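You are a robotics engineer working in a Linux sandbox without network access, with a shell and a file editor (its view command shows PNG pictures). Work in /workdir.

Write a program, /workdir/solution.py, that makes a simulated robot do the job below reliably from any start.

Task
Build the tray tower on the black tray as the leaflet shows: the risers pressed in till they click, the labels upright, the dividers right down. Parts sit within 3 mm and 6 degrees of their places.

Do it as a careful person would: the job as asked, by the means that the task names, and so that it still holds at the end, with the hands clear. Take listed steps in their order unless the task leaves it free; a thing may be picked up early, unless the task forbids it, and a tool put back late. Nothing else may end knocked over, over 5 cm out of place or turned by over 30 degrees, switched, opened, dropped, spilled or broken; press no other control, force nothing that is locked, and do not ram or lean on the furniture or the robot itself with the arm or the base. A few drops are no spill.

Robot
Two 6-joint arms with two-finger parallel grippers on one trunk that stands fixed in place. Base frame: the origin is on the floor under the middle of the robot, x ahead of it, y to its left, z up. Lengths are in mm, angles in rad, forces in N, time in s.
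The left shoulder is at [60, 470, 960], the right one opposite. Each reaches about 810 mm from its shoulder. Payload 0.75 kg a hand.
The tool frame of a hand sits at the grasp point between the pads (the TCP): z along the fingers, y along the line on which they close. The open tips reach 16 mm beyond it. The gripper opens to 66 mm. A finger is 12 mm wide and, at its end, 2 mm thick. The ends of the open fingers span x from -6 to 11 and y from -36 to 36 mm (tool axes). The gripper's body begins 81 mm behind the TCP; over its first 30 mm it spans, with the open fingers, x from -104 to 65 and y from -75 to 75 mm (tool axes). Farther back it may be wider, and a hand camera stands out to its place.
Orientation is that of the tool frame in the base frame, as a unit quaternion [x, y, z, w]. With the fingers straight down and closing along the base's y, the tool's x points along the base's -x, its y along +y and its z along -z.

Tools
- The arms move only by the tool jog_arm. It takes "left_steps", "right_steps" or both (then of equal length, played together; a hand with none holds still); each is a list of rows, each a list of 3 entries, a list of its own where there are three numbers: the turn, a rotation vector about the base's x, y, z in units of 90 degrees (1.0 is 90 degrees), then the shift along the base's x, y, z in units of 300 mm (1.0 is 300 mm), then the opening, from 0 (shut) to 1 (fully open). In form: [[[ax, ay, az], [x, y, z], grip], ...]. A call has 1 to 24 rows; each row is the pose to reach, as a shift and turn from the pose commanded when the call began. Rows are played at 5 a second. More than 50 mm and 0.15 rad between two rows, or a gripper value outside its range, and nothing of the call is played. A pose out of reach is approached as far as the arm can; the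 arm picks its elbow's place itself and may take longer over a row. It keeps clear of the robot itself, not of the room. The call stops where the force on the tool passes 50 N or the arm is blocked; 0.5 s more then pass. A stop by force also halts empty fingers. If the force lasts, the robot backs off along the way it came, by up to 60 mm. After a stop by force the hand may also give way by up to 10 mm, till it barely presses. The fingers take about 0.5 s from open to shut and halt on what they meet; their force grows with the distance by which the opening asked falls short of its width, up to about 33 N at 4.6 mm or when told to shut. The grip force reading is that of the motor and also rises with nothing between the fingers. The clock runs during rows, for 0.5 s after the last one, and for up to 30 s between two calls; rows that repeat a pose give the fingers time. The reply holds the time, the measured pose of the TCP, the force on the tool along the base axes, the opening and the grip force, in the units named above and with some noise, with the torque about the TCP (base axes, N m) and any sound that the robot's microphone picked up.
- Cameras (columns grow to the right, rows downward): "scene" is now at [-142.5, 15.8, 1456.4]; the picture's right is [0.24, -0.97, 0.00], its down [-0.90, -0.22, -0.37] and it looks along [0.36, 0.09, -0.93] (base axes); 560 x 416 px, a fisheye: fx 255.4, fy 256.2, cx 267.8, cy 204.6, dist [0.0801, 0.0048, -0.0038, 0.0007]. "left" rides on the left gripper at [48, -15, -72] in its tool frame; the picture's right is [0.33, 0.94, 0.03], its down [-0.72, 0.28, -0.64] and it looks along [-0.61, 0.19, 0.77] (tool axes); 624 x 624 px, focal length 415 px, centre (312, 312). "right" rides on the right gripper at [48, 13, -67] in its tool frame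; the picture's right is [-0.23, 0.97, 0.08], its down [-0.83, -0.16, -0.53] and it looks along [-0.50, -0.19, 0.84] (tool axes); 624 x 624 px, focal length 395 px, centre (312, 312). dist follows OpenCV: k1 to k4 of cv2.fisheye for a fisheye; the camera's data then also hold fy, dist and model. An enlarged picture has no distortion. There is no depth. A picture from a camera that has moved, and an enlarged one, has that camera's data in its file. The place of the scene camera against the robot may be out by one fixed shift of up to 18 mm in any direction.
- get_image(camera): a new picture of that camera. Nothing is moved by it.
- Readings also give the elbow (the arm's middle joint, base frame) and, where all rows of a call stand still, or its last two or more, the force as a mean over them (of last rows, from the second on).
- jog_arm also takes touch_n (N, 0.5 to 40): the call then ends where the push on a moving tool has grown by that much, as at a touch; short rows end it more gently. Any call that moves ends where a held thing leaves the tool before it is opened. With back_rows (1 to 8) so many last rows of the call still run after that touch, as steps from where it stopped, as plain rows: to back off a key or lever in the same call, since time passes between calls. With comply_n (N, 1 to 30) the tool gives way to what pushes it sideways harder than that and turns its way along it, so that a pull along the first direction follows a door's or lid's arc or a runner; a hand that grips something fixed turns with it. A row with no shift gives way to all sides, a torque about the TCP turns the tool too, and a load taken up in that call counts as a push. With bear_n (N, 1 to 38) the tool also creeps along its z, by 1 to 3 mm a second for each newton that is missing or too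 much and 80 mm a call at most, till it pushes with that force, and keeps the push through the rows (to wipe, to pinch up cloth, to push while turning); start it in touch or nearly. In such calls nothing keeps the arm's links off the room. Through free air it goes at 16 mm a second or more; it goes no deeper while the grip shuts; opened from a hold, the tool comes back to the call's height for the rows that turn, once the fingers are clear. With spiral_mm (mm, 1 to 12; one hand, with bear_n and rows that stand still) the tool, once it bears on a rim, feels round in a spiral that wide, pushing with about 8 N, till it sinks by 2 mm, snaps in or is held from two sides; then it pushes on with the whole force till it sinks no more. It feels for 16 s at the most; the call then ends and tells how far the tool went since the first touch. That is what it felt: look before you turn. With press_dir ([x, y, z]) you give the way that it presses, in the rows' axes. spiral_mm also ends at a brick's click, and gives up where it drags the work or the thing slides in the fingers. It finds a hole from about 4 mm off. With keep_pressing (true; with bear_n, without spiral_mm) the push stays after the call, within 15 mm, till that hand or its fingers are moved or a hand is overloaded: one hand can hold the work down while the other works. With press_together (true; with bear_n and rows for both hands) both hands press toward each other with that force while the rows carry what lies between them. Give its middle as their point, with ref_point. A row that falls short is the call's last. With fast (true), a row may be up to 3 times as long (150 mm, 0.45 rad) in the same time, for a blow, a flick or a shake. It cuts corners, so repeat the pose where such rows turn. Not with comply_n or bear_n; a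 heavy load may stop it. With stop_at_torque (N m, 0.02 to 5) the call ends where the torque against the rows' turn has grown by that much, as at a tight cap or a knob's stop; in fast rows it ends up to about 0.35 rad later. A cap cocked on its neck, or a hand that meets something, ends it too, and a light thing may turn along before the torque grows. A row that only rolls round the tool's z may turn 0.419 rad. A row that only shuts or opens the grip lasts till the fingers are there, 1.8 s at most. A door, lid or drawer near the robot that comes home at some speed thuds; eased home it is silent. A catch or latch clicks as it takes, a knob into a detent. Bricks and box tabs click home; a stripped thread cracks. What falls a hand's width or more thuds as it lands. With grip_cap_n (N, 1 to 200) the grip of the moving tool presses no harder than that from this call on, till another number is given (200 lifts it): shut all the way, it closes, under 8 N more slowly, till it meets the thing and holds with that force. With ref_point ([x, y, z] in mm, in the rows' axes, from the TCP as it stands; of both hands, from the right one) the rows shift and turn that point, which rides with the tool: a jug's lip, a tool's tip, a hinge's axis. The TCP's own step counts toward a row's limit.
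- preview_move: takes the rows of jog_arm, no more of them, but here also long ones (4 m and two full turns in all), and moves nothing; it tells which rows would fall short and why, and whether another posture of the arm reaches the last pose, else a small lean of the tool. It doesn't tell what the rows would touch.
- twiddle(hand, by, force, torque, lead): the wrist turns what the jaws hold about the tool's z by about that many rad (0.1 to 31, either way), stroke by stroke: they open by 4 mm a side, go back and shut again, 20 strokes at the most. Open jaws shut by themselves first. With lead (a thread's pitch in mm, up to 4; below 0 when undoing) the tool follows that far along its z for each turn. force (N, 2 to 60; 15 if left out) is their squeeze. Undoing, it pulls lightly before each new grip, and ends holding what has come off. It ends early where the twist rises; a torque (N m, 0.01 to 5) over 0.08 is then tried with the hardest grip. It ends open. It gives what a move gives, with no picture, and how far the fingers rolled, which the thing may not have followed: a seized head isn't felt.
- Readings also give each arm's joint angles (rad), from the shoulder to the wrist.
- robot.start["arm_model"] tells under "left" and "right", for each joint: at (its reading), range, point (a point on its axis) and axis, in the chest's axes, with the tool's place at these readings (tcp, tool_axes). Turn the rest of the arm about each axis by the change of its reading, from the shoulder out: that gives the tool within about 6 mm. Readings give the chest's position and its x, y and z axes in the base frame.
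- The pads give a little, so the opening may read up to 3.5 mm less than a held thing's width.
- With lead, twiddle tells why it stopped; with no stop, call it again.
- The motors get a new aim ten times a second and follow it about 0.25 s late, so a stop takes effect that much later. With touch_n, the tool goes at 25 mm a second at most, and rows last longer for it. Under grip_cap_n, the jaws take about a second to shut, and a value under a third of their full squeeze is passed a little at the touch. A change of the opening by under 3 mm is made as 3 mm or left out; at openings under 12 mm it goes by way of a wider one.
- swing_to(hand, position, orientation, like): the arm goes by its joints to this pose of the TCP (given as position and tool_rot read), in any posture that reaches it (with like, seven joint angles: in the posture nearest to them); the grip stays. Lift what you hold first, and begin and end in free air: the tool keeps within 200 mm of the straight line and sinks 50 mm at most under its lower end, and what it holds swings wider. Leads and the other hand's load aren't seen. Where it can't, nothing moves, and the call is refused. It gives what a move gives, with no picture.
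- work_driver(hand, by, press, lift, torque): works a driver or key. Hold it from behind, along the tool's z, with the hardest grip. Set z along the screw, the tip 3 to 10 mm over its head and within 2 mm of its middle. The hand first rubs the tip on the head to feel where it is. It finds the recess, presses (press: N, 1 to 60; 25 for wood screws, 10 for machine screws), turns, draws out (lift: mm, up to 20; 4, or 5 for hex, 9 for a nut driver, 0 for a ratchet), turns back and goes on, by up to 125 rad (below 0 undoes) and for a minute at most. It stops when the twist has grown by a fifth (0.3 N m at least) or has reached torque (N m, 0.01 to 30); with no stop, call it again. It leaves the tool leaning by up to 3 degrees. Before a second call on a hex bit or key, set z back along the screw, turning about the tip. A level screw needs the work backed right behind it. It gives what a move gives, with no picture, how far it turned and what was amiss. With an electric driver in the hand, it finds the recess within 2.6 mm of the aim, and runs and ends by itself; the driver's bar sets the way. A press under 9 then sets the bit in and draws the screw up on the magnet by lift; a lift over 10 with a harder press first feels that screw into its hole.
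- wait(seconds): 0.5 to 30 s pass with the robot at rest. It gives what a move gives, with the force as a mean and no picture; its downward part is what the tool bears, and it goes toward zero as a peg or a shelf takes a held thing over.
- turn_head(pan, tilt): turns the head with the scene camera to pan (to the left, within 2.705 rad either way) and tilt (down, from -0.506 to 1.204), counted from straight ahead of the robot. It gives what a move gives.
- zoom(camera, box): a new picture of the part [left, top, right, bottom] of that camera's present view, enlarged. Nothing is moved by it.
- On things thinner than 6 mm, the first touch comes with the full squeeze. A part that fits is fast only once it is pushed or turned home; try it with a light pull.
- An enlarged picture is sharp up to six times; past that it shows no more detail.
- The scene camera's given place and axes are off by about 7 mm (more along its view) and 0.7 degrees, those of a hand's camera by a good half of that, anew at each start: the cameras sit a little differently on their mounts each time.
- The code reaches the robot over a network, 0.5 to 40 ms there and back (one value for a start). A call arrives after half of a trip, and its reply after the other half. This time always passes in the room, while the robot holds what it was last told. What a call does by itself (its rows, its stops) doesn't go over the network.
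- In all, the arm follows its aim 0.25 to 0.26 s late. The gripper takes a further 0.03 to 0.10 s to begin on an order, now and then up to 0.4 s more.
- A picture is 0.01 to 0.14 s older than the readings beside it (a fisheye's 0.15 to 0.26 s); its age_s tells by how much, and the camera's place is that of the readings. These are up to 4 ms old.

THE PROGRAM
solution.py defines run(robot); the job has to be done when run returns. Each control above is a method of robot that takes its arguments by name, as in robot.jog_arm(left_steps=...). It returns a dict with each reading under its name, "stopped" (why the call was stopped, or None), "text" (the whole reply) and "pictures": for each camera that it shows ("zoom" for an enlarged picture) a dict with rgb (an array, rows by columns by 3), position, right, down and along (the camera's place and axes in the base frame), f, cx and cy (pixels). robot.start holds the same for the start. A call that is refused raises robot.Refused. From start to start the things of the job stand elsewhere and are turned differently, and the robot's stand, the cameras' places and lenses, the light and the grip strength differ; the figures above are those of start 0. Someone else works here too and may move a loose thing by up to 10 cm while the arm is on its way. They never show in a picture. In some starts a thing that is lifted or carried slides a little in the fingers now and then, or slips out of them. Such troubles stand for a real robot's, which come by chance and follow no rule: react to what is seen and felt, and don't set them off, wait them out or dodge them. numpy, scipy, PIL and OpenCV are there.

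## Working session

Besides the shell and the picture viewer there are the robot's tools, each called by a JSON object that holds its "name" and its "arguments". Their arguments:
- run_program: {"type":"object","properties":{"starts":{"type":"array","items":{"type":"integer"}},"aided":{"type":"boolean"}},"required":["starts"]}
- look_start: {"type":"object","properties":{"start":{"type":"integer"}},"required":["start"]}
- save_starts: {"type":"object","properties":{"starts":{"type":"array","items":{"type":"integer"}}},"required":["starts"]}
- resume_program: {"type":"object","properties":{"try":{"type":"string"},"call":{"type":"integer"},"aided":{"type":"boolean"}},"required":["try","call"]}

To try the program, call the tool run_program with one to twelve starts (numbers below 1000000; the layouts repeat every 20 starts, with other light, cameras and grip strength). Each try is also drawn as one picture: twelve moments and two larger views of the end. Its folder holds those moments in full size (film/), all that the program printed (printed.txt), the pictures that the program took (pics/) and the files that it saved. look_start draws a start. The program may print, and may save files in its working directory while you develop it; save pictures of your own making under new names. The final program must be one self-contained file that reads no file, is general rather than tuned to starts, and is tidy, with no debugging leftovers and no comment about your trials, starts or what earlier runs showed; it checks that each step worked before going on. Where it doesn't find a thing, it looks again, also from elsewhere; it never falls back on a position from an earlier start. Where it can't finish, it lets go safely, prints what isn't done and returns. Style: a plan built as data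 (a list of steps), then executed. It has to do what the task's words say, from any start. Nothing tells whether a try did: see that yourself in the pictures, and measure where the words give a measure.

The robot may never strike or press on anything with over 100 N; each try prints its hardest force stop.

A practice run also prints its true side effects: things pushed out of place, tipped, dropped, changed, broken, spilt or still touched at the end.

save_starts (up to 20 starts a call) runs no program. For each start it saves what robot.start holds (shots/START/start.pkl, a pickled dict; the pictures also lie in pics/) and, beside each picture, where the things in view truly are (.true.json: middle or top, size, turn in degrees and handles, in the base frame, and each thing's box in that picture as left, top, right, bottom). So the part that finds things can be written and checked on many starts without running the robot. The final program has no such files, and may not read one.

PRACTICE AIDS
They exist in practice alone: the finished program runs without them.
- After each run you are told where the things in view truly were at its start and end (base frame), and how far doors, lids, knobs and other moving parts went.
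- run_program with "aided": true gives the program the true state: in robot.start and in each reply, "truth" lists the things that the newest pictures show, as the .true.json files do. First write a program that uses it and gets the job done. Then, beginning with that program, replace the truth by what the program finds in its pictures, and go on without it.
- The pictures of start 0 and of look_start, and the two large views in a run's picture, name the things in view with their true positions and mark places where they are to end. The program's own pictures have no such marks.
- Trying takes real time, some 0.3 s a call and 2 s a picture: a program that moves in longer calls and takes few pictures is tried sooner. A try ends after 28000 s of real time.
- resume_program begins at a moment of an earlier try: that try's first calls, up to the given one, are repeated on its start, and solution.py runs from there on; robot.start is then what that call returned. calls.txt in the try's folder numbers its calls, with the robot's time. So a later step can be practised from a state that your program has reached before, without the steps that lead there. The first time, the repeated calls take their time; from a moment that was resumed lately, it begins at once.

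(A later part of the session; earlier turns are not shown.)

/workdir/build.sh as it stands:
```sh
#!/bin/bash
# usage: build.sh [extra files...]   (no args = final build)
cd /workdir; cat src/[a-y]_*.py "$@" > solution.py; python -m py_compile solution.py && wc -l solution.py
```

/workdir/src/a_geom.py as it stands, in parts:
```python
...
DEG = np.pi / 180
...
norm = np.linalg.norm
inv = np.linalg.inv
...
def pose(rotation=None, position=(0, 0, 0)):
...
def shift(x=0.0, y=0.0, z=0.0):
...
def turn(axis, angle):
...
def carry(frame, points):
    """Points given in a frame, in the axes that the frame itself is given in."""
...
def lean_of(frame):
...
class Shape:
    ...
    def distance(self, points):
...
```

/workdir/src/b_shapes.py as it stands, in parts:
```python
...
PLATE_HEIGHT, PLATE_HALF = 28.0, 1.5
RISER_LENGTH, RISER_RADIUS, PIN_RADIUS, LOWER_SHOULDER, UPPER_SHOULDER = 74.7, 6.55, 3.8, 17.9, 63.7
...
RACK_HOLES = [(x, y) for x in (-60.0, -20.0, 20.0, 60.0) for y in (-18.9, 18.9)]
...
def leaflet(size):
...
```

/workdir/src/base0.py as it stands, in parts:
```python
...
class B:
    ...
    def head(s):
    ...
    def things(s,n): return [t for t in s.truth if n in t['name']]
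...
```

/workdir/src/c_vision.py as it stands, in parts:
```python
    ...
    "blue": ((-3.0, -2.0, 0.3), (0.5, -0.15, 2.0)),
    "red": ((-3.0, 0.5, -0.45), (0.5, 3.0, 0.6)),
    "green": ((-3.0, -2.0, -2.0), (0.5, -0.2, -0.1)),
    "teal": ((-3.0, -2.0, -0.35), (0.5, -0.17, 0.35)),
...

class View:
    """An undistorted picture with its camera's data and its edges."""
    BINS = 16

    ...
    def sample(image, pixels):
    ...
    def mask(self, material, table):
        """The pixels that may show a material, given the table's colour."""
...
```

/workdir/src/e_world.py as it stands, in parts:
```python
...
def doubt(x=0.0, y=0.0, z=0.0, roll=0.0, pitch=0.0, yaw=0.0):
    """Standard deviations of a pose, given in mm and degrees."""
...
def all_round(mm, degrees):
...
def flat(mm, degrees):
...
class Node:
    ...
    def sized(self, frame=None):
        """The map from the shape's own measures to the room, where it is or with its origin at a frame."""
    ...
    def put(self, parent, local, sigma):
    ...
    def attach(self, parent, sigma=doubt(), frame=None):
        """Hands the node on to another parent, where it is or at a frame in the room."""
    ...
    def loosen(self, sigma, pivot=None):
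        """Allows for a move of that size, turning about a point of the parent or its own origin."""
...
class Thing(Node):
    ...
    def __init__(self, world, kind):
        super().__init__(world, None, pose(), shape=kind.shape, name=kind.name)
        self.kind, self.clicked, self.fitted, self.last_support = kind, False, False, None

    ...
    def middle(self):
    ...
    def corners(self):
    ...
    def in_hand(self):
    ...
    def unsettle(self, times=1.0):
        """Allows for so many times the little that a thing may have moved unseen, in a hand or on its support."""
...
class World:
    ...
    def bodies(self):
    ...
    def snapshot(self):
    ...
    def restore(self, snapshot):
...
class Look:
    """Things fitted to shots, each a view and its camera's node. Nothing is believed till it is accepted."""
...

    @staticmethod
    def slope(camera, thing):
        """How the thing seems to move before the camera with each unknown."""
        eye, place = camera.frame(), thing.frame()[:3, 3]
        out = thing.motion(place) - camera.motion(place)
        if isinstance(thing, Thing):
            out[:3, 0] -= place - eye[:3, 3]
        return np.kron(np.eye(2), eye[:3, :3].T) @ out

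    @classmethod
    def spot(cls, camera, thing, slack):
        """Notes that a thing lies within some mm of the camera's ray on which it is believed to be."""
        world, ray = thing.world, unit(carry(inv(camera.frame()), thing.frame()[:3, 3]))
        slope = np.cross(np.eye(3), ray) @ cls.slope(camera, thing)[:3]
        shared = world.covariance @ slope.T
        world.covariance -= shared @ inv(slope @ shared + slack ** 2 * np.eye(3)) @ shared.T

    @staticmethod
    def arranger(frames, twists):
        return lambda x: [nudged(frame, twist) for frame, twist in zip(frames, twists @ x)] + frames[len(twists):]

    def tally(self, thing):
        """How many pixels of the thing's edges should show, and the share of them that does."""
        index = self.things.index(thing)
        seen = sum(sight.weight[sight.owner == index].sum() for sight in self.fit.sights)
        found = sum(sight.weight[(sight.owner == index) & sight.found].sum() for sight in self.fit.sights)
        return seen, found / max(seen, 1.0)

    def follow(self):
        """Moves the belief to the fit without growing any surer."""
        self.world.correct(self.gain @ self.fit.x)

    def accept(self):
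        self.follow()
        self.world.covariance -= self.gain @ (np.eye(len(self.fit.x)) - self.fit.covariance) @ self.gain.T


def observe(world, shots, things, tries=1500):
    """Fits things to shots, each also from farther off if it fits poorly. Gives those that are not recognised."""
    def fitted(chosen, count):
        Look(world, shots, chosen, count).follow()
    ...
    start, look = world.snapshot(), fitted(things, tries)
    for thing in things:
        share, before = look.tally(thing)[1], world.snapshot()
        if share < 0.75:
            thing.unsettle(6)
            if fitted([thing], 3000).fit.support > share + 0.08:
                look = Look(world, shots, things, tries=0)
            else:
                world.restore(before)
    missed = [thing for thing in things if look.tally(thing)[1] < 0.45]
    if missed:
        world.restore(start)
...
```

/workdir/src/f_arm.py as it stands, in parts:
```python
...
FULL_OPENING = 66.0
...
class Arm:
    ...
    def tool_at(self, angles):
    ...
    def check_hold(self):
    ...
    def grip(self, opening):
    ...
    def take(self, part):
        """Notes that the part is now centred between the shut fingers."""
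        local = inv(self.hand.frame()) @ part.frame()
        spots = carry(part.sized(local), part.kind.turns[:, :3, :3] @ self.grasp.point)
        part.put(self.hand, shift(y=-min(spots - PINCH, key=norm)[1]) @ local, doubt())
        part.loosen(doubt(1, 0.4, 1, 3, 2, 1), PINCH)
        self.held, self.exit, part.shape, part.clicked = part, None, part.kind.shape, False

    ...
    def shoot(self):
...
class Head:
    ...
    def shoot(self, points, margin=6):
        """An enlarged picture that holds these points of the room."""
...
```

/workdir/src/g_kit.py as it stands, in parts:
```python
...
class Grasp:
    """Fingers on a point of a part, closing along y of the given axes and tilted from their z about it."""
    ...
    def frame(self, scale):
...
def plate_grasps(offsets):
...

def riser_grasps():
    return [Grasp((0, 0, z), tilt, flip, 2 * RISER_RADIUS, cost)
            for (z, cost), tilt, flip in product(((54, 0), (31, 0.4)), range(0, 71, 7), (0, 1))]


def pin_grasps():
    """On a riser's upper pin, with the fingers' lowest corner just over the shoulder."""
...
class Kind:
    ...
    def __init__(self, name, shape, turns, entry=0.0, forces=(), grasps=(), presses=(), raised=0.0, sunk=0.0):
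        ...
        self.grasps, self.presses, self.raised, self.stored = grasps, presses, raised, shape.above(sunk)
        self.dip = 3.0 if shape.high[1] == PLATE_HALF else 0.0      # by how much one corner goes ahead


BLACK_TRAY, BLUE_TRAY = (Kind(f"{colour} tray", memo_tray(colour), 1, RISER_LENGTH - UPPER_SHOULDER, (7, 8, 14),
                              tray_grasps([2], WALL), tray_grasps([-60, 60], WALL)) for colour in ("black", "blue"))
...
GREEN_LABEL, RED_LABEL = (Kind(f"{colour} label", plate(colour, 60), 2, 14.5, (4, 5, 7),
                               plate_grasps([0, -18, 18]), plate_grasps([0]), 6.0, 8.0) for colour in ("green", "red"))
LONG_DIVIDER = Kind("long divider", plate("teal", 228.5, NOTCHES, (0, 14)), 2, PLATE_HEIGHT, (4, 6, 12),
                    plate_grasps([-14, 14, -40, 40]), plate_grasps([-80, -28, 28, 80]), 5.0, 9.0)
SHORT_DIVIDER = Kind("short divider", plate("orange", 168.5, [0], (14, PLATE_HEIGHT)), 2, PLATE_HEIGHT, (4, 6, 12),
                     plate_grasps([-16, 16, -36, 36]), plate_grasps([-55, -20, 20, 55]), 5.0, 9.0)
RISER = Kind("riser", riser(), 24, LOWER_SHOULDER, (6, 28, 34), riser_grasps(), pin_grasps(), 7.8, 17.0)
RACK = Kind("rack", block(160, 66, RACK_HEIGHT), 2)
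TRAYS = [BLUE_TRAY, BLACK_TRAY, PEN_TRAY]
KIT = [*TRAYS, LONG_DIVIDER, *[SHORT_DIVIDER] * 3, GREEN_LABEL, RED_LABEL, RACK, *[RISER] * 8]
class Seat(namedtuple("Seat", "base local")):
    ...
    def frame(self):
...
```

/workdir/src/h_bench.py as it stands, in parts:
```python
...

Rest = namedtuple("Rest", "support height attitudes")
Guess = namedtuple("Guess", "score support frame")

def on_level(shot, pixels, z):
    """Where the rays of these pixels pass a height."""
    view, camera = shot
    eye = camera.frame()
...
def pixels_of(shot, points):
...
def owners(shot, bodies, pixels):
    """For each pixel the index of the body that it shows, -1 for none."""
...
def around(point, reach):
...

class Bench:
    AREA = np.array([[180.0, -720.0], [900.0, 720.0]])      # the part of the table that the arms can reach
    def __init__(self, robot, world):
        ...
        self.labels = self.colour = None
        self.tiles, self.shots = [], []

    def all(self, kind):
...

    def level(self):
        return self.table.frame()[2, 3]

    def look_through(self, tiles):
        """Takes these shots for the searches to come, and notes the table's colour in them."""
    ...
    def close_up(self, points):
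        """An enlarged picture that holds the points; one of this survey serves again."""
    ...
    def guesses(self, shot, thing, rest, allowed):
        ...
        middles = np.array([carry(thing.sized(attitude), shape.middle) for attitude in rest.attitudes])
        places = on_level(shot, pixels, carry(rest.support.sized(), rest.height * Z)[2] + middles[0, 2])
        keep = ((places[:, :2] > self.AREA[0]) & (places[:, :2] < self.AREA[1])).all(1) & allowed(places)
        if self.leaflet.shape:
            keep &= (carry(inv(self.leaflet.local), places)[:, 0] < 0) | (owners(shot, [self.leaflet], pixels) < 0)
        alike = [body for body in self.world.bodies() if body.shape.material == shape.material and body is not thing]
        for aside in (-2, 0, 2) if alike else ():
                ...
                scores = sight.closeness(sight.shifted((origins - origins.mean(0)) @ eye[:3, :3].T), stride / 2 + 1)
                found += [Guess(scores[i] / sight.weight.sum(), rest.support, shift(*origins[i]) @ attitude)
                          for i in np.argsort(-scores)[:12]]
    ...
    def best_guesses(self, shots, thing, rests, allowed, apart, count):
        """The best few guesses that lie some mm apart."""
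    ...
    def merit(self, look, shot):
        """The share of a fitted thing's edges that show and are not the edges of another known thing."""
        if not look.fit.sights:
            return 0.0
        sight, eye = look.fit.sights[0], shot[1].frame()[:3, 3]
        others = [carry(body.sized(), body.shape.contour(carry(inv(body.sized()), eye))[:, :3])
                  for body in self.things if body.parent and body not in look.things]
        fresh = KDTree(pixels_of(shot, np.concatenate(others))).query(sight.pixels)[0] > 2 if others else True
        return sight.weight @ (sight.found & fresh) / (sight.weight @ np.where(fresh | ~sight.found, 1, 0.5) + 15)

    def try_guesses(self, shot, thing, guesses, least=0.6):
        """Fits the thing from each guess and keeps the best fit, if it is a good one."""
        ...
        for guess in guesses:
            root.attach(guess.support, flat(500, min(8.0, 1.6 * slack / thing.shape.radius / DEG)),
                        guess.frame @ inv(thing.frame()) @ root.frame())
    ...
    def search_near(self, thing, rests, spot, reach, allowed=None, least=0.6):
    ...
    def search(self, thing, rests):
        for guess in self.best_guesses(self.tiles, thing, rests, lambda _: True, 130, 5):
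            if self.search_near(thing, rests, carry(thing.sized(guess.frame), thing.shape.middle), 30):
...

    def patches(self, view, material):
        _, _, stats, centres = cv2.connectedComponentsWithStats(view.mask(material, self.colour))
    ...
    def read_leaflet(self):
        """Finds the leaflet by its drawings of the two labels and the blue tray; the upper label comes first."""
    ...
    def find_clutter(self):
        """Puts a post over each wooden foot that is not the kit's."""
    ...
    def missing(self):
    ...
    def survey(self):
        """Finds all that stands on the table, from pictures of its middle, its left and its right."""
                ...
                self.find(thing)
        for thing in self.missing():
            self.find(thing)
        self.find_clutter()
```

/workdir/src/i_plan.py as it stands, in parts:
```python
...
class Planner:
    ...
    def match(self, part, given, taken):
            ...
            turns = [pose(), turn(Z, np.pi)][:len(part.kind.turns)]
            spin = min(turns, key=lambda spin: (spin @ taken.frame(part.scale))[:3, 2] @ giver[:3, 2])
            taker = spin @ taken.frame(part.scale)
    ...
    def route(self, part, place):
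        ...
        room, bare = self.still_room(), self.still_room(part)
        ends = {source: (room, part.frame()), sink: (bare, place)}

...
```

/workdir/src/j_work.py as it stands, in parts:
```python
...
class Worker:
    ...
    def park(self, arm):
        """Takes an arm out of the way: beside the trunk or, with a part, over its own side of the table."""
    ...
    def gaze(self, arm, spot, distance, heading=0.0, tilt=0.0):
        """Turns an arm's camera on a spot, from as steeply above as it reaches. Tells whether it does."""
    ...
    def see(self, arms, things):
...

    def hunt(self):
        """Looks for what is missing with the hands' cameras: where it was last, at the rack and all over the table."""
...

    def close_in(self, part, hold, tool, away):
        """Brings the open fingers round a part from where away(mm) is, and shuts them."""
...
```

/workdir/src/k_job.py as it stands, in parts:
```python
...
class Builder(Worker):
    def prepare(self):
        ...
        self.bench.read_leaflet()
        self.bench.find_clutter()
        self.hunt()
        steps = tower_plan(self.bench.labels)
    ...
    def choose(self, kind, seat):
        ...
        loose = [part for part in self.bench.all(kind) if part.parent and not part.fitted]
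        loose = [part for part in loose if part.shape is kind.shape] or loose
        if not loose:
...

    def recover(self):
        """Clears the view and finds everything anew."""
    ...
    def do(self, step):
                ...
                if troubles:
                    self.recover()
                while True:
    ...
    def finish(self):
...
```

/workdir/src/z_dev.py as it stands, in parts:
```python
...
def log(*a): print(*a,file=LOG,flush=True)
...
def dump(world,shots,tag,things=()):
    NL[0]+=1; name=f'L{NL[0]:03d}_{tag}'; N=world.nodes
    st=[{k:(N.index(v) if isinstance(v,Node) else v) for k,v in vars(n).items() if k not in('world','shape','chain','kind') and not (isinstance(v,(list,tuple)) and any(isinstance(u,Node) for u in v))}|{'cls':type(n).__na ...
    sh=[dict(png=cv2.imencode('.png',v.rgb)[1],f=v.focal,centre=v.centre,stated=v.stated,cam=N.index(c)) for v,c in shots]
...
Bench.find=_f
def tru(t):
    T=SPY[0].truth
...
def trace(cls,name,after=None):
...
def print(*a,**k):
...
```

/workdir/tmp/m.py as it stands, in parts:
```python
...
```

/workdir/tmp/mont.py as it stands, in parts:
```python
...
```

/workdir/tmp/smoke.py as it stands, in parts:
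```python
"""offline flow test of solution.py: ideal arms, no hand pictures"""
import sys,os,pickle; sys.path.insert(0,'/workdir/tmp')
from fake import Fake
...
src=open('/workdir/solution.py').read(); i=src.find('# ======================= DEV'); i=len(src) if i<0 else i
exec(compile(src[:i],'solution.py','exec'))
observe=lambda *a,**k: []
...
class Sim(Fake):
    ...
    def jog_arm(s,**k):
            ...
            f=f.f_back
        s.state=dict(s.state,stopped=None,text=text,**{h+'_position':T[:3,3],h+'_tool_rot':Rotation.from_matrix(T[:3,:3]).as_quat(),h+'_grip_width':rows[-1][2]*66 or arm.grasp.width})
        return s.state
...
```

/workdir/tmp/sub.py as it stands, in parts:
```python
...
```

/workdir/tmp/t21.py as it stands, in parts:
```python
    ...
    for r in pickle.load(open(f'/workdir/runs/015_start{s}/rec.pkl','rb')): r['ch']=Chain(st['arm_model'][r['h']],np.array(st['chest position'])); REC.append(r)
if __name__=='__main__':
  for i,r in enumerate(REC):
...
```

```bash
cd /workdir && cat > /tmp/e.py <<'EOF'
from sub import *
sub('src/g_kit.py','product(((54, 0), (31, 0.4)), range(0, 71, 7), (0, 1))','product(((57, 0), (28, 0.4)), range(0, 71, 7), (0, 1))')
between('src/f_arm.py','        local = inv(self.hand.frame()) @ part.frame()\n','        part.loosen(doubt(1, 0.4','''        local = max(inv(self.hand.frame()) @ part.frame() @ part.kind.turns,
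                    key=lambda local: np.trace(local[:3, :3] @ self.grasp.rotation))
        part.put(self.hand, shift(y=-carry(part.sized(local), self.grasp.point)[1]) @ local, doubt())
''')
sub('src/z_dev.py',"'sid':SID(n.shape)}","'sid':SID(n.shape),'solids':[c for c,_ in n.shape.solids] if n.shape and n.shape.material=='' else None}")
EOF
PYTHONPATH=tmp python /tmp/e.py; ls runs/016_start57/pics | grep png | head -40 | tr '\n' ' '; grep -n "find\|hunt" runs/016_start57/log.txt | head -30
```

```text
000_left.png 000_right.png 000_scene.png 002_scene.png 010_zoom.png 011_zoom.png 012_zoom.png 013_zoom.png 014_zoom.png 016_zoom.png 018_zoom.png 019_zoom.png 020_zoom.png 021_zoom.png 025_right.png 027_right.png 028_right.png 031_right.png 034_right.png 036_right.png 039_right.png 046_left.png 048_left.png 049_left.png 052_left.png 055_left.png 057_left.png 060_left.png 065_right.png 066_zoom.png 069_right.png 070_zoom.png 072_right.png 073_zoom.png 076_right.png 077_zoom.png 082_left.png 083_zoom.png 085_left.png 086_zoom.png 1:    find blue tray True [ 407. -201.  767.] lean 0 5.1s
2:    find black tray True [422.  42. 767.] lean 0 12.0s
3:    find pen tray True [509. 282. 763.] lean 0 17.3s
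4:    find long divider True [ 420. -342.  766.] lean 0 3.3s
5:    find short divider True [ 407. -410.  766.] lean 0 2.6s
6:    find short divider True [ 411. -387.  767.] lean 0 0.7s
7:    find short divider True [ 416. -364.  767.] lean 0 0.8s
8:    find green label True [479. 476. 768.] lean 0 3.2s
9:    find red label True [443. 464. 768.] lean 0 1.7s
10:    find rack True [639. 441. 761.] lean 0 3.0s
11:    find riser True [581. 426. 791.] lean 0 0.1s
12:    find riser True [582. 462. 791.] lean 0 0.1s
13:    find riser True [619. 424. 791.] lean 0 0.1s
14:    find riser True [621. 460. 792.] lean 0 0.1s
15:    find riser True [658. 423. 792.] lean 0 0.1s
16:    find riser True [659. 459. 792.] lean 0 0.1s
17:    find riser True [696. 421. 792.] lean 0 0.1s
18:    find riser False [ 0.  0. 36.] lean 0 1.0s
19:    find riser False [ 0.  0. 36.] lean 0 0.4s
36:> 47 89.7 r117 hunt
37:    find riser False [ 0.  0. 36.] lean 0 1.9s
38:    find riser False [ 0.  0. 36.] lean 0 1.8s
39:    find riser False [ 0.  0. 36.] lean 0 1.1s
40:    find riser False [ 0.  0. 36.] lean 0 1.3s
41:    find riser False [ 0.  0. 36.] lean 0 0.8s
42:    find riser False [ 0.  0. 36.] lean 0 0.9s
43:    find riser False [ 0.  0. 36.] lean 0 0.9s
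44:    find riser False [ 0.  0. 36.] lean 0 0.9s
45:    find riser False [ 0.  0. 36.] lean 0 0.9s
46:    find riser False [ 0.  0. 36.] lean 0 0.8s
```

```bash
cd /workdir && python tmp/m.py /tmp/v.png 3 0.9 runs/016_start57/pics/021_zoom.png runs/016_start57/pics/060_left.png $(ls runs/016_start51/pics/*zoom.png | sed -n 10p)
```

```text
(no output)
```

View /tmp/v.png

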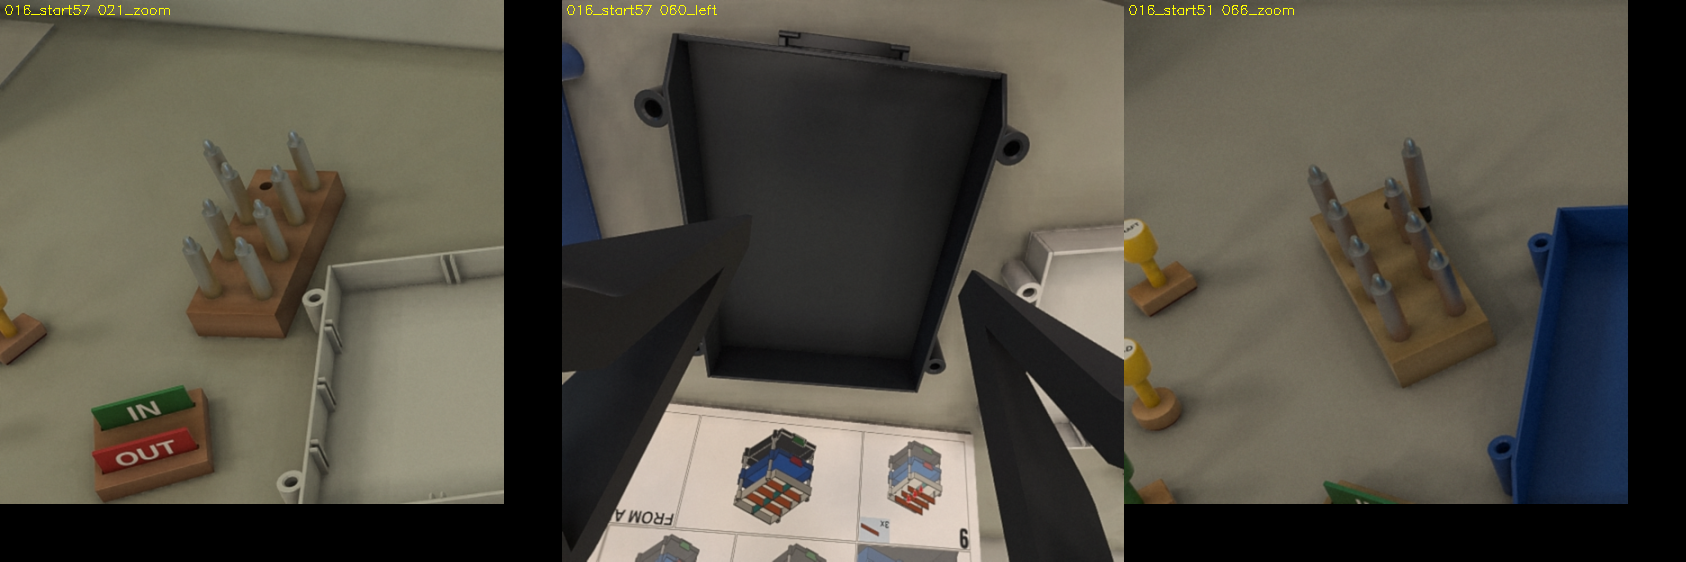

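```bash
cd /workdir && grep -n "find" runs/016_start52/log.txt | head -10; ls runs/016_start52/pics | grep zoom.png | head -14 | tr '\n' ' '; python tmp/m.py /tmp/v.png 3 0.8 $(ls runs/016_start52/pics/*zoom.png | sed -n 7,9p)
```

```text
1:    find blue tray True [454. 237. 771.] lean 0 5.3s
2:    find black tray True [476. -11. 771.] lean 0 11.9s
3:    find pen tray True [ 457. -262.  767.] lean 0 14.3s
4:    find long divider True [ 505. -449.  770.] lean 0 2.5s
5:    find short divider True [ 503. -473.  770.] lean 0 1.4s
6:    find short divider True [ 507. -424.  770.] lean 0 0.6s
7:    find short divider True [ 502. -496.  771.] lean 0 1.3s
8:    find green label True [ 453. -452.  771.] lean 0 1.9s
9:    find red label True [417. 423. 771.] lean 0 3.6s
10:    find rack True [617. 415. 764.] lean 0 4.8s
010_zoom.png 011_zoom.png 012_zoom.png 013_zoom.png 014_zoom.png 016_zoom.png 018_zoom.png 019_zoom.png 020_zoom.png 063_zoom.png 064_zoom.png 065_zoom.png 066_zoom.png 067_zoom.png 
```

View /tmp/v.png

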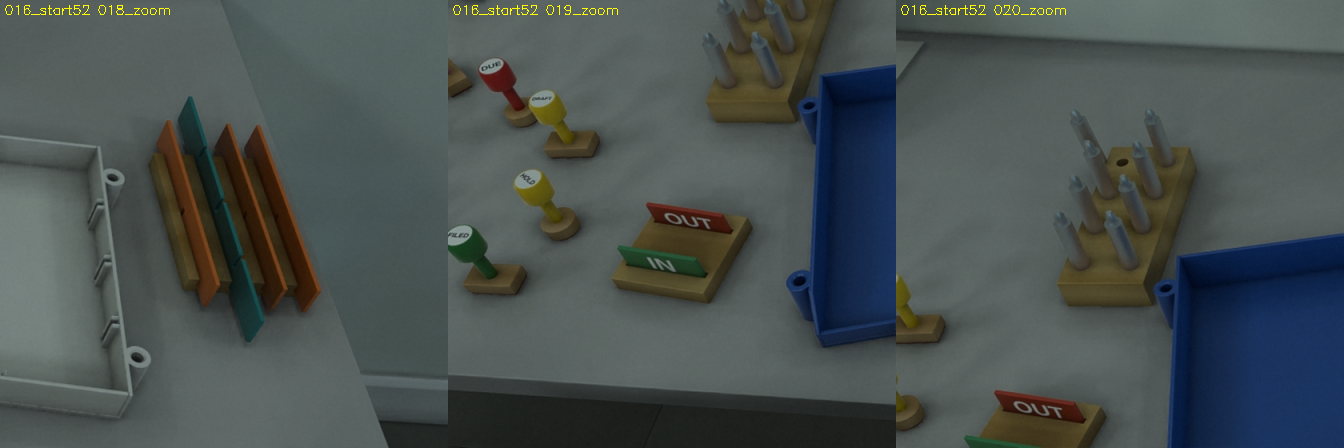

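```bash
cd /workdir && cat tmp/t13.py; cat > /tmp/e.py <<'EOF'
from sub import *
f='src/g_kit.py'
between(f,'def riser_grasps():','def pin_grasps','''def edge_grasps(offset):
    """Across the two long edges of a plate that lies flat, with the very tips of the fingers."""
    return [Grasp((x, -abs(tilt) / 12, PLATE_HEIGHT / 2), tilt, flip, PLATE_HEIGHT, 1 + abs(tilt) / 30,
                  seats=False, axes=turn(X, np.pi / 2), pad=(2.9, 0, 13.0))
            for x, tilt, flip in product((-offset, offset), range(-30, 31, 15), (0, 1))]


def riser_grasps():
    """High or low on the body; the widest tilts are for a riser that lies."""
    return [Grasp((0, 0, z), tilt, flip, 2 * RISER_RADIUS, cost) for z, cost, widest in ((57, 0, 98), (28, 0.4, 126))
            for tilt, flip in product([*range(0, 70, 7), *range(70, widest + 1, 14)], (0, 1))]


''')
sub(f,'''      # by how much one corner goes ahead
''','''      # by how much one corner goes ahead
        fallen = min(pose(), turn(X, np.pi / 2), key=lambda attitude: np.ptp(carry(attitude, shape.corners)[:, 2]))
        self.fallen = shift(z=-carry(fallen, shape.corners)[:, 2].min()) @ fallen
''')
sub(f,'plate_grasps([0, -18, 18]), plate','plate_grasps([0, -18, 18]) + edge_grasps(14), plate')
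sub(f,'plate_grasps([-14, 14, -40, 40]), plate','plate_grasps([-14, 14, -40, 40]) + edge_grasps(20), plate')
sub(f,'plate_grasps([-16, 16, -36, 36]), plate','plate_grasps([-16, 16, -36, 36]) + edge_grasps(20), plate')

f='src/h_bench.py'
between(f,'Rest = named','\n\ndef on_level','''Rest = namedtuple("Rest", "height attitudes sigma", defaults=[doubt()])
Guess = namedtuple("Guess", "support frame sigma score", defaults=[doubt(), 1.0])
''')
sub(f,'''    def level(self):''','''    def top_tray(self):
        return max([self.tower] + [thing for thing in self.things if thing.kind in TRAYS and thing.fitted],
                   key=lambda tray: tray.middle()[2])

    def level(self):''')
sub(f,'carry(rest.support.sized(), rest.height * Z)[2] + middles[0, 2])','self.level() + rest.height + middles[0, 2])')
sub(f,'''        if self.leaflet.shape:
            keep &=''','''        keep &= (rest.height < 50) | (norm((places - self.tower.middle())[:, :2], axis=1) < 150)
        if self.leaflet.shape:
            keep &=''')
sub(f,'Guess(scores[i] / sight.weight.sum(), rest.support, shift(*origins[i]) @ attitude)','Guess(self.table, shift(*origins[i]) @ attitude, rest.sigma, scores[i] / sight.weight.sum())')
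sub(f,'''        sight, eye = look.fit.sights[0], shot[1].frame()[:3, 3]
''','''        sight, eye = look.fit.sights[0], shot[1].frame()[:3, 3]
        coloured = View.sample(shot[0].mask(sight.shapes[0].material, self.colour), sight.pixels + 2.5 * sight.normals)
        if (coloured[sight.outline] > 127).sum() <= 0.5 * sight.outline.sum():
            return 0.0
''')
sub(f,'''that show and are not the edges of another known thing."""''','''that show and are not another known thing's; none if its colour is wrong."""''')
sub(f,'root.attach(guess.support, flat(500,','root.attach(guess.support, guess.sigma + flat(500,')
between(f,'    @staticmethod\n    def headings','    def patches','''    @staticmethod
    def headings(kind, span):
        return [turn(Z, yaw) for yaw in np.arange(0, span - 0.01, min(15 * DEG, 14 / kind.shape.radius))]

    def falls(self, kind):
        """The ways in which a dropped part may lie, on the table or askew on other things."""
        attitudes = [heading @ kind.fallen for heading in self.headings(kind, 2 * np.pi)]
        top = self.top_tray().frame()[2, 3] - self.level() + (100 if kind in TRAYS else 50)
        return [Rest(height, attitudes, doubt(z=12, roll=9, pitch=9)) for height in np.arange(0, top, 28)]

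    def search_rack(self, riser):
        rack, = self.all(RACK)
        if not rack.parent:
            return False
        shot = self.close_up(around(rack.middle() + 30 * Z, 115))
        taken = [other.frame()[:3, 3] for other in self.all(RISER) if other.parent] + [np.zeros(3)]
        feet = carry(rack.sized(), [(x, y, RISER.raised) for x, y in RACK_HOLES])
        for foot in sorted(feet, key=norm):
            if norm(taken - foot, axis=1).min() > 12 and self.try_guesses(shot, riser, [Guess(self.table, shift(*foot))], 0.5):
                return True
        return self.search_near(riser, [Rest(RISER.raised, [pose()])], rack.middle() + 30 * Z, 77,
                                lambda places: rack.shape.distance(carry(inv(rack.sized()), places) * (1, 1, 0)) < 25, 0.5)

    def find_at(self, thing, support, frame):
        shot = self.close_up(around(carry(thing.sized(frame), thing.shape.middle), thing.shape.radius + 30))
        return self.try_guesses(shot, thing, [Guess(support, frame)], 0.5)

    def find(self, thing):
        """Looks for a lost thing where it was last, then wherever it may stand."""
        if thing.last_support and self.find_at(thing, thing.last_support, thing.frame()):
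            return True
        kind, thing.shape = thing.kind, thing.kind.stored
        if kind is RISER:
            return self.search_rack(thing)
        return self.search(thing, [Rest(kind.raised, self.headings(kind, 2 * np.pi / len(kind.turns)))])

    def leads(self, thing):
        """The spots where something like the thing seems to lie."""
        thing.shape = thing.kind.shape
        guesses = self.best_guesses(self.tiles, thing, self.falls(thing.kind), anywhere, 160, 3)
        return [carry(thing.sized(guess.frame), thing.shape.middle) for guess in guesses]

    def find_fallen(self, thing):
        """Looks for a dropped part in a hand's picture. A label's top is told by the print that it showed at first."""
        thing.shape, (shot,) = thing.kind.shape, self.tiles
        if not self.try_guesses(shot, thing, self.best_guesses([shot], thing, self.falls(thing.kind), anywhere, 25, 8)):
            return False
        if thing in self.prints:
            seen = print_on(shot, thing)
            if np.vdot(seen - seen[::-1], self.prints[thing]) < 0:
                thing.attach(self.table, all_round(2, 4), thing.frame() @ shift(z=PLATE_HEIGHT * thing.scale) @ turn(Y, np.pi))
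        return True

    def find_tower(self):
        """Looks for the tower by its top tray."""
        top = self.top_tray()
        attitudes = [turn(Z, yaw * DEG) @ pose(top.frame()[:3, :3]) for yaw in range(-40, 41, 5)]
        rest = Rest(top.frame()[2, 3] - self.level(), attitudes)
        return self.find_at(top, self.table, top.frame()) or self.search_near(top, [rest], top.middle(), 130, least=0.5)

''')
sub(f,'rests, lambda _: True, 130, 5)','rests, anywhere, 130, 5)')
sub(f,'''class Bench:''','''def anywhere(_):
    return True


def print_on(shot, label):
    """The brightness on a grid over that face of a label which the shot shows."""
    side = -np.sign(carry(inv(label.frame()), shot[1].frame()[:3, 3])[1])
    grid = np.array(list(product(range(-24, 25), [-PLATE_HALF], range(7, 22)))) * (side, side, 1)
    return View.sample(shot[0].logs, pixels_of(shot, carry(label.sized(), grid))).sum(1)


class Bench:''')
sub(f,'self.tiles, self.shots = [], []','self.tiles, self.shots, self.prints = [], [], {}')
sub(f,'''        for thing in self.missing():
            self.find(thing)
''','''        for thing in self.missing():
            self.find(thing)
        for label in self.all(GREEN_LABEL) + self.all(RED_LABEL):
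            if label.parent and label not in self.prints:
                self.prints[label] = print_on(self.close_up(label.corners()), label)
''')

f='src/i_plan.py'
sub(f,'''        ends = {source: (room, part.frame()), sink''','''        lying = lean_of(part.frame()) > 1       # then the fingertips may touch what the part lies on
        ends = {source: (room, shift(z=3.5 * lying) @ part.frame()), sink''')
sub(f,'''spin = min(turns, key=lambda spin: (spin @ taken.frame(part.scale))[:3, 2] @ giver[:3, 2])''','''spin = max(turns, key=lambda spin: norm(carry(spin @ taken.frame(part.scale) - giver, -60 * Z)))''')

f='src/j_work.py'
between(f,'    def hunt(self):','    def close_in','''    def hunt(self, kinds):
        """Looks for missing parts with the hands' cameras: at the likely spots first, then all over the table."""
        bench = self.bench
        wanted = [thing for thing in bench.missing() if thing.kind in kinds]
        spots = [rack.middle() for rack in bench.all(RACK) if rack.parent and RISER in [thing.kind for thing in wanted]]
        for thing in wanted:
            if thing.lifted:
                spots = [bench.under(thing.middle())] + bench.leads(thing) + spots
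        for spot in spots + [bench.under((x, y, 0)) for y in range(-540, 541, 180) for x in (340, 580)]:
            if all(thing.parent for thing in wanted):
                return
            arms = sorted(self.arms, key=lambda arm: norm(arm.chain.shoulder - spot))
            arm = next((arm for arm in arms if not arm.held and self.gaze(arm, spot, 230)), None)
            if arm:
                arm.grip(FULL_OPENING)
                bench.look_through([arm.shoot()])
                for thing in bench.missing():
                    if (bench.find(thing) or bench.find_fallen(thing)) and thing in wanted:
                        with suppress(Trouble):
                            self.see([arm], [thing])

''')
sub('src/h_bench.py','''    def look_through(self''','''    def under(self, point):
        """Where a part would land that fell from a point."""
        top = self.top_tray().middle()
        return np.r_[point[:2], top[2] if norm((point - top)[:2]) < 140 else self.level()]

    def look_through(self''')
sub('src/e_world.py','self.kind, self.clicked, self.fitted, self.last_support = kind, False, False, None','self.kind, self.last_support = kind, None\n        self.lifted = self.clicked = self.fitted = False')
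sub('src/f_arm.py','self.held, self.exit, part.shape, part.clicked = part, None, part.kind.shape, False','self.held, self.exit = part, None\n        part.shape, part.lifted, part.clicked = part.kind.shape, True, False')
between('src/e_world.py','    for thing in things:\n        share, before','    missed = [','''    for thing in things:
        for times in (6, 15) if thing.in_hand() else (6,):
            share, before = look.tally(thing)[1], world.snapshot()
            if share < 0.75:
                thing.unsettle(times)
                if fitted([thing], 3000).fit.support > share + 0.08:
                    look = Look(world, shots, things, tries=0)
                else:
                    world.restore(before)
''')
f='src/k_job.py'
sub(f,'''        self.bench.find_clutter()
        self.hunt()''','''        self.bench.find_clutter()
        self.hunt(KIT)''')
between(f,'    def recover','    def do','''    def recover(self, kind, seat):
        """Clears the view and finds everything anew; a missing part may also have fallen into its seat."""
        for arm in sorted(self.arms, key=lambda arm: bool(arm.held)):
            self.park(arm)
        self.bench.survey()
        for part in self.bench.all(kind):
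            if part.lifted and not part.parent:
                self.bench.find_at(part, seat.base, shift(z=3) @ seat.frame())
        self.hunt([kind])

''')
sub(f,'self.recover()','self.recover(step.kind, seat)')
sub(f,'if part.shape is kind.shape] or loose','if part.lifted] or loose')
EOF
PYTHONPATH=tmp python /tmp/e.py
```

```text
from fake import *
for n in map(int,sys.argv[1:]):
    r=Fake(n); w=World(); A=[Arm(r,w,s) for s in('left','right')]; b=Bench(r,w)
    for a in A: a.base.local=shift(z=-3000)
    b.survey(); sd=np.sqrt(np.diag(w.covariance)); print(n,round(w.scale,3),sd[0].round(4),round(max(r.truth[0]['size'])/242.3,3),sd[b.head.camera.span],b.level(),[t.name for t in b.things if not t.parent])
```

```bash
cd /workdir && sed -i 's/\[-PLATE_HALF\], range(7, 22)/[-PLATE_HALF], range(9, 20)/' src/h_bench.py && cat > tmp/t13.py <<'EOF'
from fake import *
C={}
_m=Bench.merit
def m(s,look,shot):
    v=_m(s,look,shot)
    if look.fit.sights and look.fit.support>.6:
        sight=look.fit.sights[0]; c=View.sample(shot[0].mask(sight.shapes[0].material,s.colour),sight.pixels+2.5*sight.normals)
        C.setdefault(look.things[0],[]).append((look.fit.support,(c[sight.outline]>127).mean(),v))
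    return v
Bench.merit=m
for n in map(int,sys.argv[1:]):
    r=Fake(n); w=World(); A=[Arm(r,w,s) for s in('left','right')]; b=Bench(r,w); C.clear()
    for a in A: a.base.local=shift(z=-3000)
    b.survey(); print(n,[t.name for t in b.things if not t.parent],' '.join(f'{t.name[:2] if t.kind is not RISER else ""}{max(c)[1]*100:.0f}' for t,c in C.items()),flush=True)
EOF
cd tmp; export OMP_NUM_THREADS=1 OPENBLAS_NUM_THREADS=1; (python t13.py 0 1 2 3 4 5 6 7 9 > a.txt 2>&1 &) ; python t13.py 10 11 12 13 14 15 16 18 19 > b.txt 2>&1; sleep 5; cat a.txt b.txt
```

```text
0 ['red label'] bl90 bl100 pe94 lo100 sh99 sh93 sh99 gr100 re11 ra62 89 80 95 77 100 72 80 91
1 [] bl90 bl100 pe67 lo100 sh93 sh93 sh93 gr100 re100 ra76 96 100 92 97 97 100 99 100
2 [] bl98 bl100 pe74 lo100 sh93 sh92 sh92 gr100 re98 ra87 91 81 70 88 80 95 87 100
3 [] bl100 pe92 lo100 sh99 sh100 sh100 gr98 re91 ra84 77 70 72 71 76 61 60 71 bl84
4 [] bl80 bl100 pe78 lo100 sh95 sh99 sh99 gr100 re100 ra88 81 70 64 76 73 80 76 96
5 [] bl99 bl100 pe88 lo99 sh99 sh99 sh99 gr98 re89 ra60 72 62 71 59 77 62 83 71
6 ['riser'] bl75 bl100 pe91 lo100 sh93 sh100 sh100 gr94 re100 ra84 75 60 69 62 69 63 77 100
7 ['rack', 'riser', 'riser', 'riser', 'riser', 'riser', 'riser', 'riser', 'riser'] bl94 bl100 pe95 lo100 sh98 sh98 sh99 gr100 re100 ra38
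10 [] bl87 bl100 pe91 lo100 sh99 sh98 sh99 gr100 re98 ra87 76 61 64 61 61 71 64 74
11 ['riser'] bl85 bl100 pe94 lo100 sh100 sh100 sh99 gr100 re100 ra96 89 82 75 96 72 100 100
12 ['riser'] bl98 bl99 pe95 lo100 sh93 sh99 sh98 gr100 re94 ra83 79 61 64 63 69 65 70 96
13 [] bl99 bl100 pe74 lo100 sh96 sh97 sh97 gr100 re98 ra69 100 97 91 96 100 100 97 100
14 [] bl88 bl100 pe97 lo100 sh99 sh99 sh99 gr100 re100 ra77 94 86 91 85 99 81 96 94
15 [] bl91 bl96 pe71 lo100 sh96 sh96 sh98 gr100 re96 ra72 100 92 85 81 87 82 89 93
16 [] bl75 bl100 pe73 lo99 sh99 sh100 sh100 gr100 re97 ra85 100 100 82 100 79 100 91 100
18 [] bl85 bl100 pe97 lo100 sh93 sh92 sh92 gr100 re53 ra71 99 69 78 67 79 72 80 77
19 ['riser'] bl99 bl89 pe92 lo100 sh93 sh93 sh93 gr100 re100 ra78 88 78 71 88 82 92 85
```

```bash
cd /workdir && cat > /tmp/e.py <<'EOF'
from sub import *
f='src/h_bench.py'
between(f,'        coloured = View.sample','        others = [carry','')
sub(f,'''that show and are not another known thing's; none if its colour is wrong."""''','''that show and are not the edges of another known thing."""''')
sub(f,'''        alike = [body for body in self.world.bodies() if body.shape.material == shape.material and body is not thing]''','''        materials = shape.material, LOOK_ALIKES.get(shape.material)
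        alike = [body for body in self.world.bodies() if body.shape.material in materials and body is not thing]''')
sub('src/c_vision.py','''

class View:''','''LOOK_ALIKES = {"green": "teal", "red": "orange"}


class View:''')
EOF
PYTHONPATH=tmp python /tmp/e.py; cat > tmp/t13.py <<'EOF'
from fake import *
def traits(shot,t,bodies,table):
    p=pixels_of(shot,t.corners()); lo,hi=np.maximum(p.min(0),0),np.minimum(p.max(0),shot[0].size-1)
    if (hi<=lo).any(): return
    px=np.random.default_rng(0).uniform(lo,hi,(600,2)); px=px[owners(shot,bodies,px)==bodies.index(t)]
    if len(px)<30: return
    r,g,b=np.log((View.sample(shot[0].soft,px)+4)/(table+4)).T
    return np.median([(r+g+b)/3,r-g,b-g],axis=1)
if __name__=='__main__':
  for n in map(int,sys.argv[1:]):
    r=Fake(n); w=World(); A=[Arm(r,w,s) for s in('left','right')]; b=Bench(r,w)
    for a in A: a.base.local=shift(z=-3000)
    b.survey(); print(n,[t.name for t in b.things if not t.parent],flush=True)
    pickle.dump([(t.shape.material,traits(b.close_up(t.corners()),t,w.bodies(),b.colour)) for t in b.things if t.parent],open(f'/tmp/col{n}.pkl','wb'))
EOF
cd tmp; export OMP_NUM_THREADS=1 OPENBLAS_NUM_THREADS=1; (python t13.py 0 1 2 3 4 5 6 7 9 > a.txt 2>&1 &) ; python t13.py 10 11 12 13 14 15 16 18 19 > b.txt 2>&1; sleep 25; cat a.txt b.txt | tr '\n' ' '; python - <<'EOF'
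import glob,pickle,numpy as np
np.set_printoptions(precision=2,suppress=True)
D={}
for f in glob.glob('/tmp/col*.pkl'):
    for m,t in pickle.load(open(f,'rb')):
        if t is not None: D.setdefault(m,[]).append(t)
for m,v in D.items(): print(m,np.min(v,0),np.max(v,0))
EOF
```

```text
0 [] 1 [] 2 [] 3 [] 4 [] 5 [] 6 ['riser'] 7 [] 9 [] 10 [] 11 ['riser'] 12 ['riser'] 13 [] 14 [] 15 [] 16 [] 18 [] 19 ['riser'] blue [-0.95 -0.69  0.47] [-0.69 -0.35  0.76]
black [-1.38 -0.1   0.04] [-1.07 -0.03  0.11]
white [-0.21 -0.06 -0.05] [0.15 0.02 0.03]
teal [-1.16 -0.78 -0.16] [-0.53 -0.28  0.14]
orange [-1.57  0.44 -1.51] [-0.67  0.8  -0.34]
green [-1.25 -0.67 -0.68] [-0.57 -0.18 -0.34]
red [-1.35  0.6  -0.61] [-0.52  1.    0.06]
wood [-0.78  0.11 -0.47] [-0.38  0.26 -0.22]
steel [-0.78 -0.03 -0.2 ] [-0.18  0.15  0.12]
```

```bash
cd /workdir && cat > /tmp/e.py <<'EOF'
from sub import *
sub('src/c_vision.py','"red": ((-3.0, 0.5, -0.45)','"red": ((-3.0, 0.45, -0.85)')
sub('src/c_vision.py','(0.5, -0.2, -0.1))','(0.5, -0.12, -0.15))')
EOF
PYTHONPATH=tmp python /tmp/e.py; cat > exp/drop.py <<'EOF'

# ---- dev: drop parts on purpose
RNG=np.random.default_rng(int(time.time()*1000)%100000); PLAN={'left':0}
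ODDS={'riser':.3,'label':.8,'tray':.35,'divider':.55}
_do=Builder.do
def _d(s,step):
    PLAN['left']=int(RNG.random()<ODDS[step.kind.name.split()[-1]] and step.kind is not BLACK_TRAY); PLAN['n']=0
    try: ok=_do(s,step)
    except KeyboardInterrupt: ok=False
    if not ok:
        print('GAVE UP',step.kind.name); s.finish()
        for p in s.bench.all(step.kind):
            if p.lifted and not p.fitted: s.bench.things.remove(p)
    return ok or step.kind not in TRAYS
Builder.do=_d
_rec=Builder.recover
def _r(s,*a):
    PLAN['n']+=1
    if PLAN['n']>3: raise KeyboardInterrupt
    return _rec(s,*a)
Builder.recover=_r
_send2=Arm.send
def _s2(self,aims):
    if self.held and PLAN['left'] and self.exit is None and norm(self.tool_at(aims[-1])[:3,3]-self.hand.frame()[:3,3])>80:
        PLAN['left']=0; k=int(RNG.integers(2,max(3,int(len(aims)*.7)))); part=self.held
        _send2(self,aims[:k]); self.held=None; self.grip(self.grasp.width+8); self.grip(0); self.held=part
        log('DROP',part.name,part.middle().round())
        self.check_hold(); aims=aims[k:]
    _send2(self,aims)
Arm.send=_s2
_print2=_print
def _print(*a,**k):
    if str(a[0]).startswith(('GAVE','calls')) or 'Error' in str(a[0]): _print2(*a,**k)
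EOF
cat > /tmp/e.py <<'EOF'
from sub import *
sub('src/z_dev.py','def tru(t):','''_ff=Bench.find_fallen
def _f2(s,t):
    t0=time.time(); name=dump(s.world,s.tiles,'hunt',[t]); ok=_ff(s,t); log('    fallen',name[:4],t.name,ok,*([t.middle().round(),tru(t)] if ok else []),f'{time.time()-t0:.1f}s'); return ok
Bench.find_fallen=_f2
_ld=Bench.leads
def _l2(s,t):
    t0=time.time(); name=dump(s.world,s.tiles,'leads',[t]); o=_ld(s,t); log('    leads',name[:4],t.name,*np.round(o),f'{time.time()-t0:.1f}s'); return o
Bench.leads=_l2
def tru(t):''')
EOF
PYTHONPATH=tmp python /tmp/e.py; cat > tmp/t31.py <<'EOF'
from fake import *
for n in map(int,sys.argv[1:]):
    r=Fake(n); w=World(); b=Bench(r,w); b.look_through([b.head.shoot(list(product((300, 850), sides, [b.level()]))) for sides in ((-430, 430), (100, 800))]); t=time.time(); b.read_leaflet()
    o=pickle.load(open(f'/workdir/data/bench{n}.pkl','rb')); print(n,b.labels and b.labels[0].name==o[-1],norm(o[3]-b.leaflet.local).round(),round(time.time()-t),end=' | ')
EOF
cd tmp; export OMP_NUM_THREADS=1 OPENBLAS_NUM_THREADS=1; python t31.py 0 1 2 3 4 5 6 7 9 10 11 12 13 14 15 16 18 19; cd ..; ./build.sh src/z_dev.py exp/drop.py; timeout 500 python tmp/smoke.py 19; grep -c DROP /tmp/smoke19/log.txt; grep "leads\|fallen" /tmp/smoke19/log.txt | head -8
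```

```text
0 True 11.0 0 | 1 True 9.0 0 | 2 True 8.0 0 | 3 True 6.0 1 | 4 True 24.0 0 | 5 True 7.0 0 | 6 True 25.0 0 | 7 True 23.0 0 | 9 True 11.0 0 | 10 True 10.0 0 | 11 True 20.0 1 | 12 True 20.0 0 | 13 True 16.0 0 | 14 True 15.0 0 | 15 True 10.0 0 | 16 True 10.0 0 | 18 True 12.0 0 | 19 True 13.0 0 | 2232 solution.py
calls 461 real 121
0
```

```bash
cd /workdir && cat build.sh; grep -v "jog_arm" /tmp/smoke19/log.txt | grep "^[=>]\|find riser" | head -20; tail -3 solution.py
```

```text
#!/bin/bash
# usage: build.sh [extra files...]   (no args = final build)
cd /workdir; cat src/[a-y]_*.py "$@" > solution.py; python -m py_compile solution.py && wc -l solution.py
_print2=_print
def _print(*a,**k):
    if str(a[0]).startswith(('GAVE','calls')) or 'Error' in str(a[0]): _print2(*a,**k)
```

```bash
cd /workdir && ls -la /tmp/smoke19 | head; wc /tmp/smoke19/log.txt; head -c 600 /tmp/smoke19/log.txt
```

```text
total 784
drwxr-xr-x 2 agent agent   4096 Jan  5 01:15 .
drwxrwxrwt 8 root  root    4096 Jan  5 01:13 ..
-rw-r--r-- 1 agent agent 574655 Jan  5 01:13 L001_hunt.pkl
-rw-r--r-- 1 agent agent      0 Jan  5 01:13 log.txt
-rw-r--r-- 1 agent agent 213771 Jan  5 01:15 moves.pkl
0 0 0 /tmp/smoke19/log.txt
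```

```bash
cd /workdir && sed -i "s/    if str(a\[0\]).startswith/    if k or str(a[0]).startswith/" exp/drop.py && sed -i "s/rows\[-1\]\[2\]\*66 or arm.grasp.width/rows[-1][2]*66 or arm.grasp.width*(not any(x.name=='_s2' and x.line.startswith('_send2(self,aims[:k]') for x in traceback.extract_stack()) or bool(arm.held))/" tmp/smoke.py && sed -i 's/^import sys,os,pickle;/import sys,os,pickle,traceback;/' tmp/smoke.py && sed -i "s#'solution.py','exec'#'/workdir/solution.py','exec'#g" tmp/smoke.py && ./build.sh src/z_dev.py exp/drop.py; export OMP_NUM_THREADS=1 OPENBLAS_NUM_THREADS=1; timeout 560 python tmp/smoke.py 19;  grep "DROP\|leads\|fallen\|PRINT\|rror" /tmp/smoke19/log.txt | head -14
```

```text
2232 solution.py
GAVE UP short divider
GAVE UP short divider
calls 515 real 213
    fallen L001 riser True [787. 310. 782.]  16.8s
DROP red label [413.  47. 853.]
PRINT 63 the red label has slipped out of the fingers
DROP riser [416. 333. 864.]
PRINT 103 the riser has slipped out of the fingers
    leads L002 riser [839. 323. 755.] [690. 102. 755.] [449. -12. 755.] 58.1s
    fallen L003 riser True [ 705. -105.  785.]  21.0s
DROP riser [552. 343. 865.]
PRINT 143 the riser has slipped out of the fingers
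DROP riser [530. 249. 853.]
PRINT 193 the riser has slipped out of the fingers
DROP green label [390.  78. 829.]
PRINT 243 the green label has slipped out of the fingers
DROP riser [519. 216. 887.]jogs 398
```

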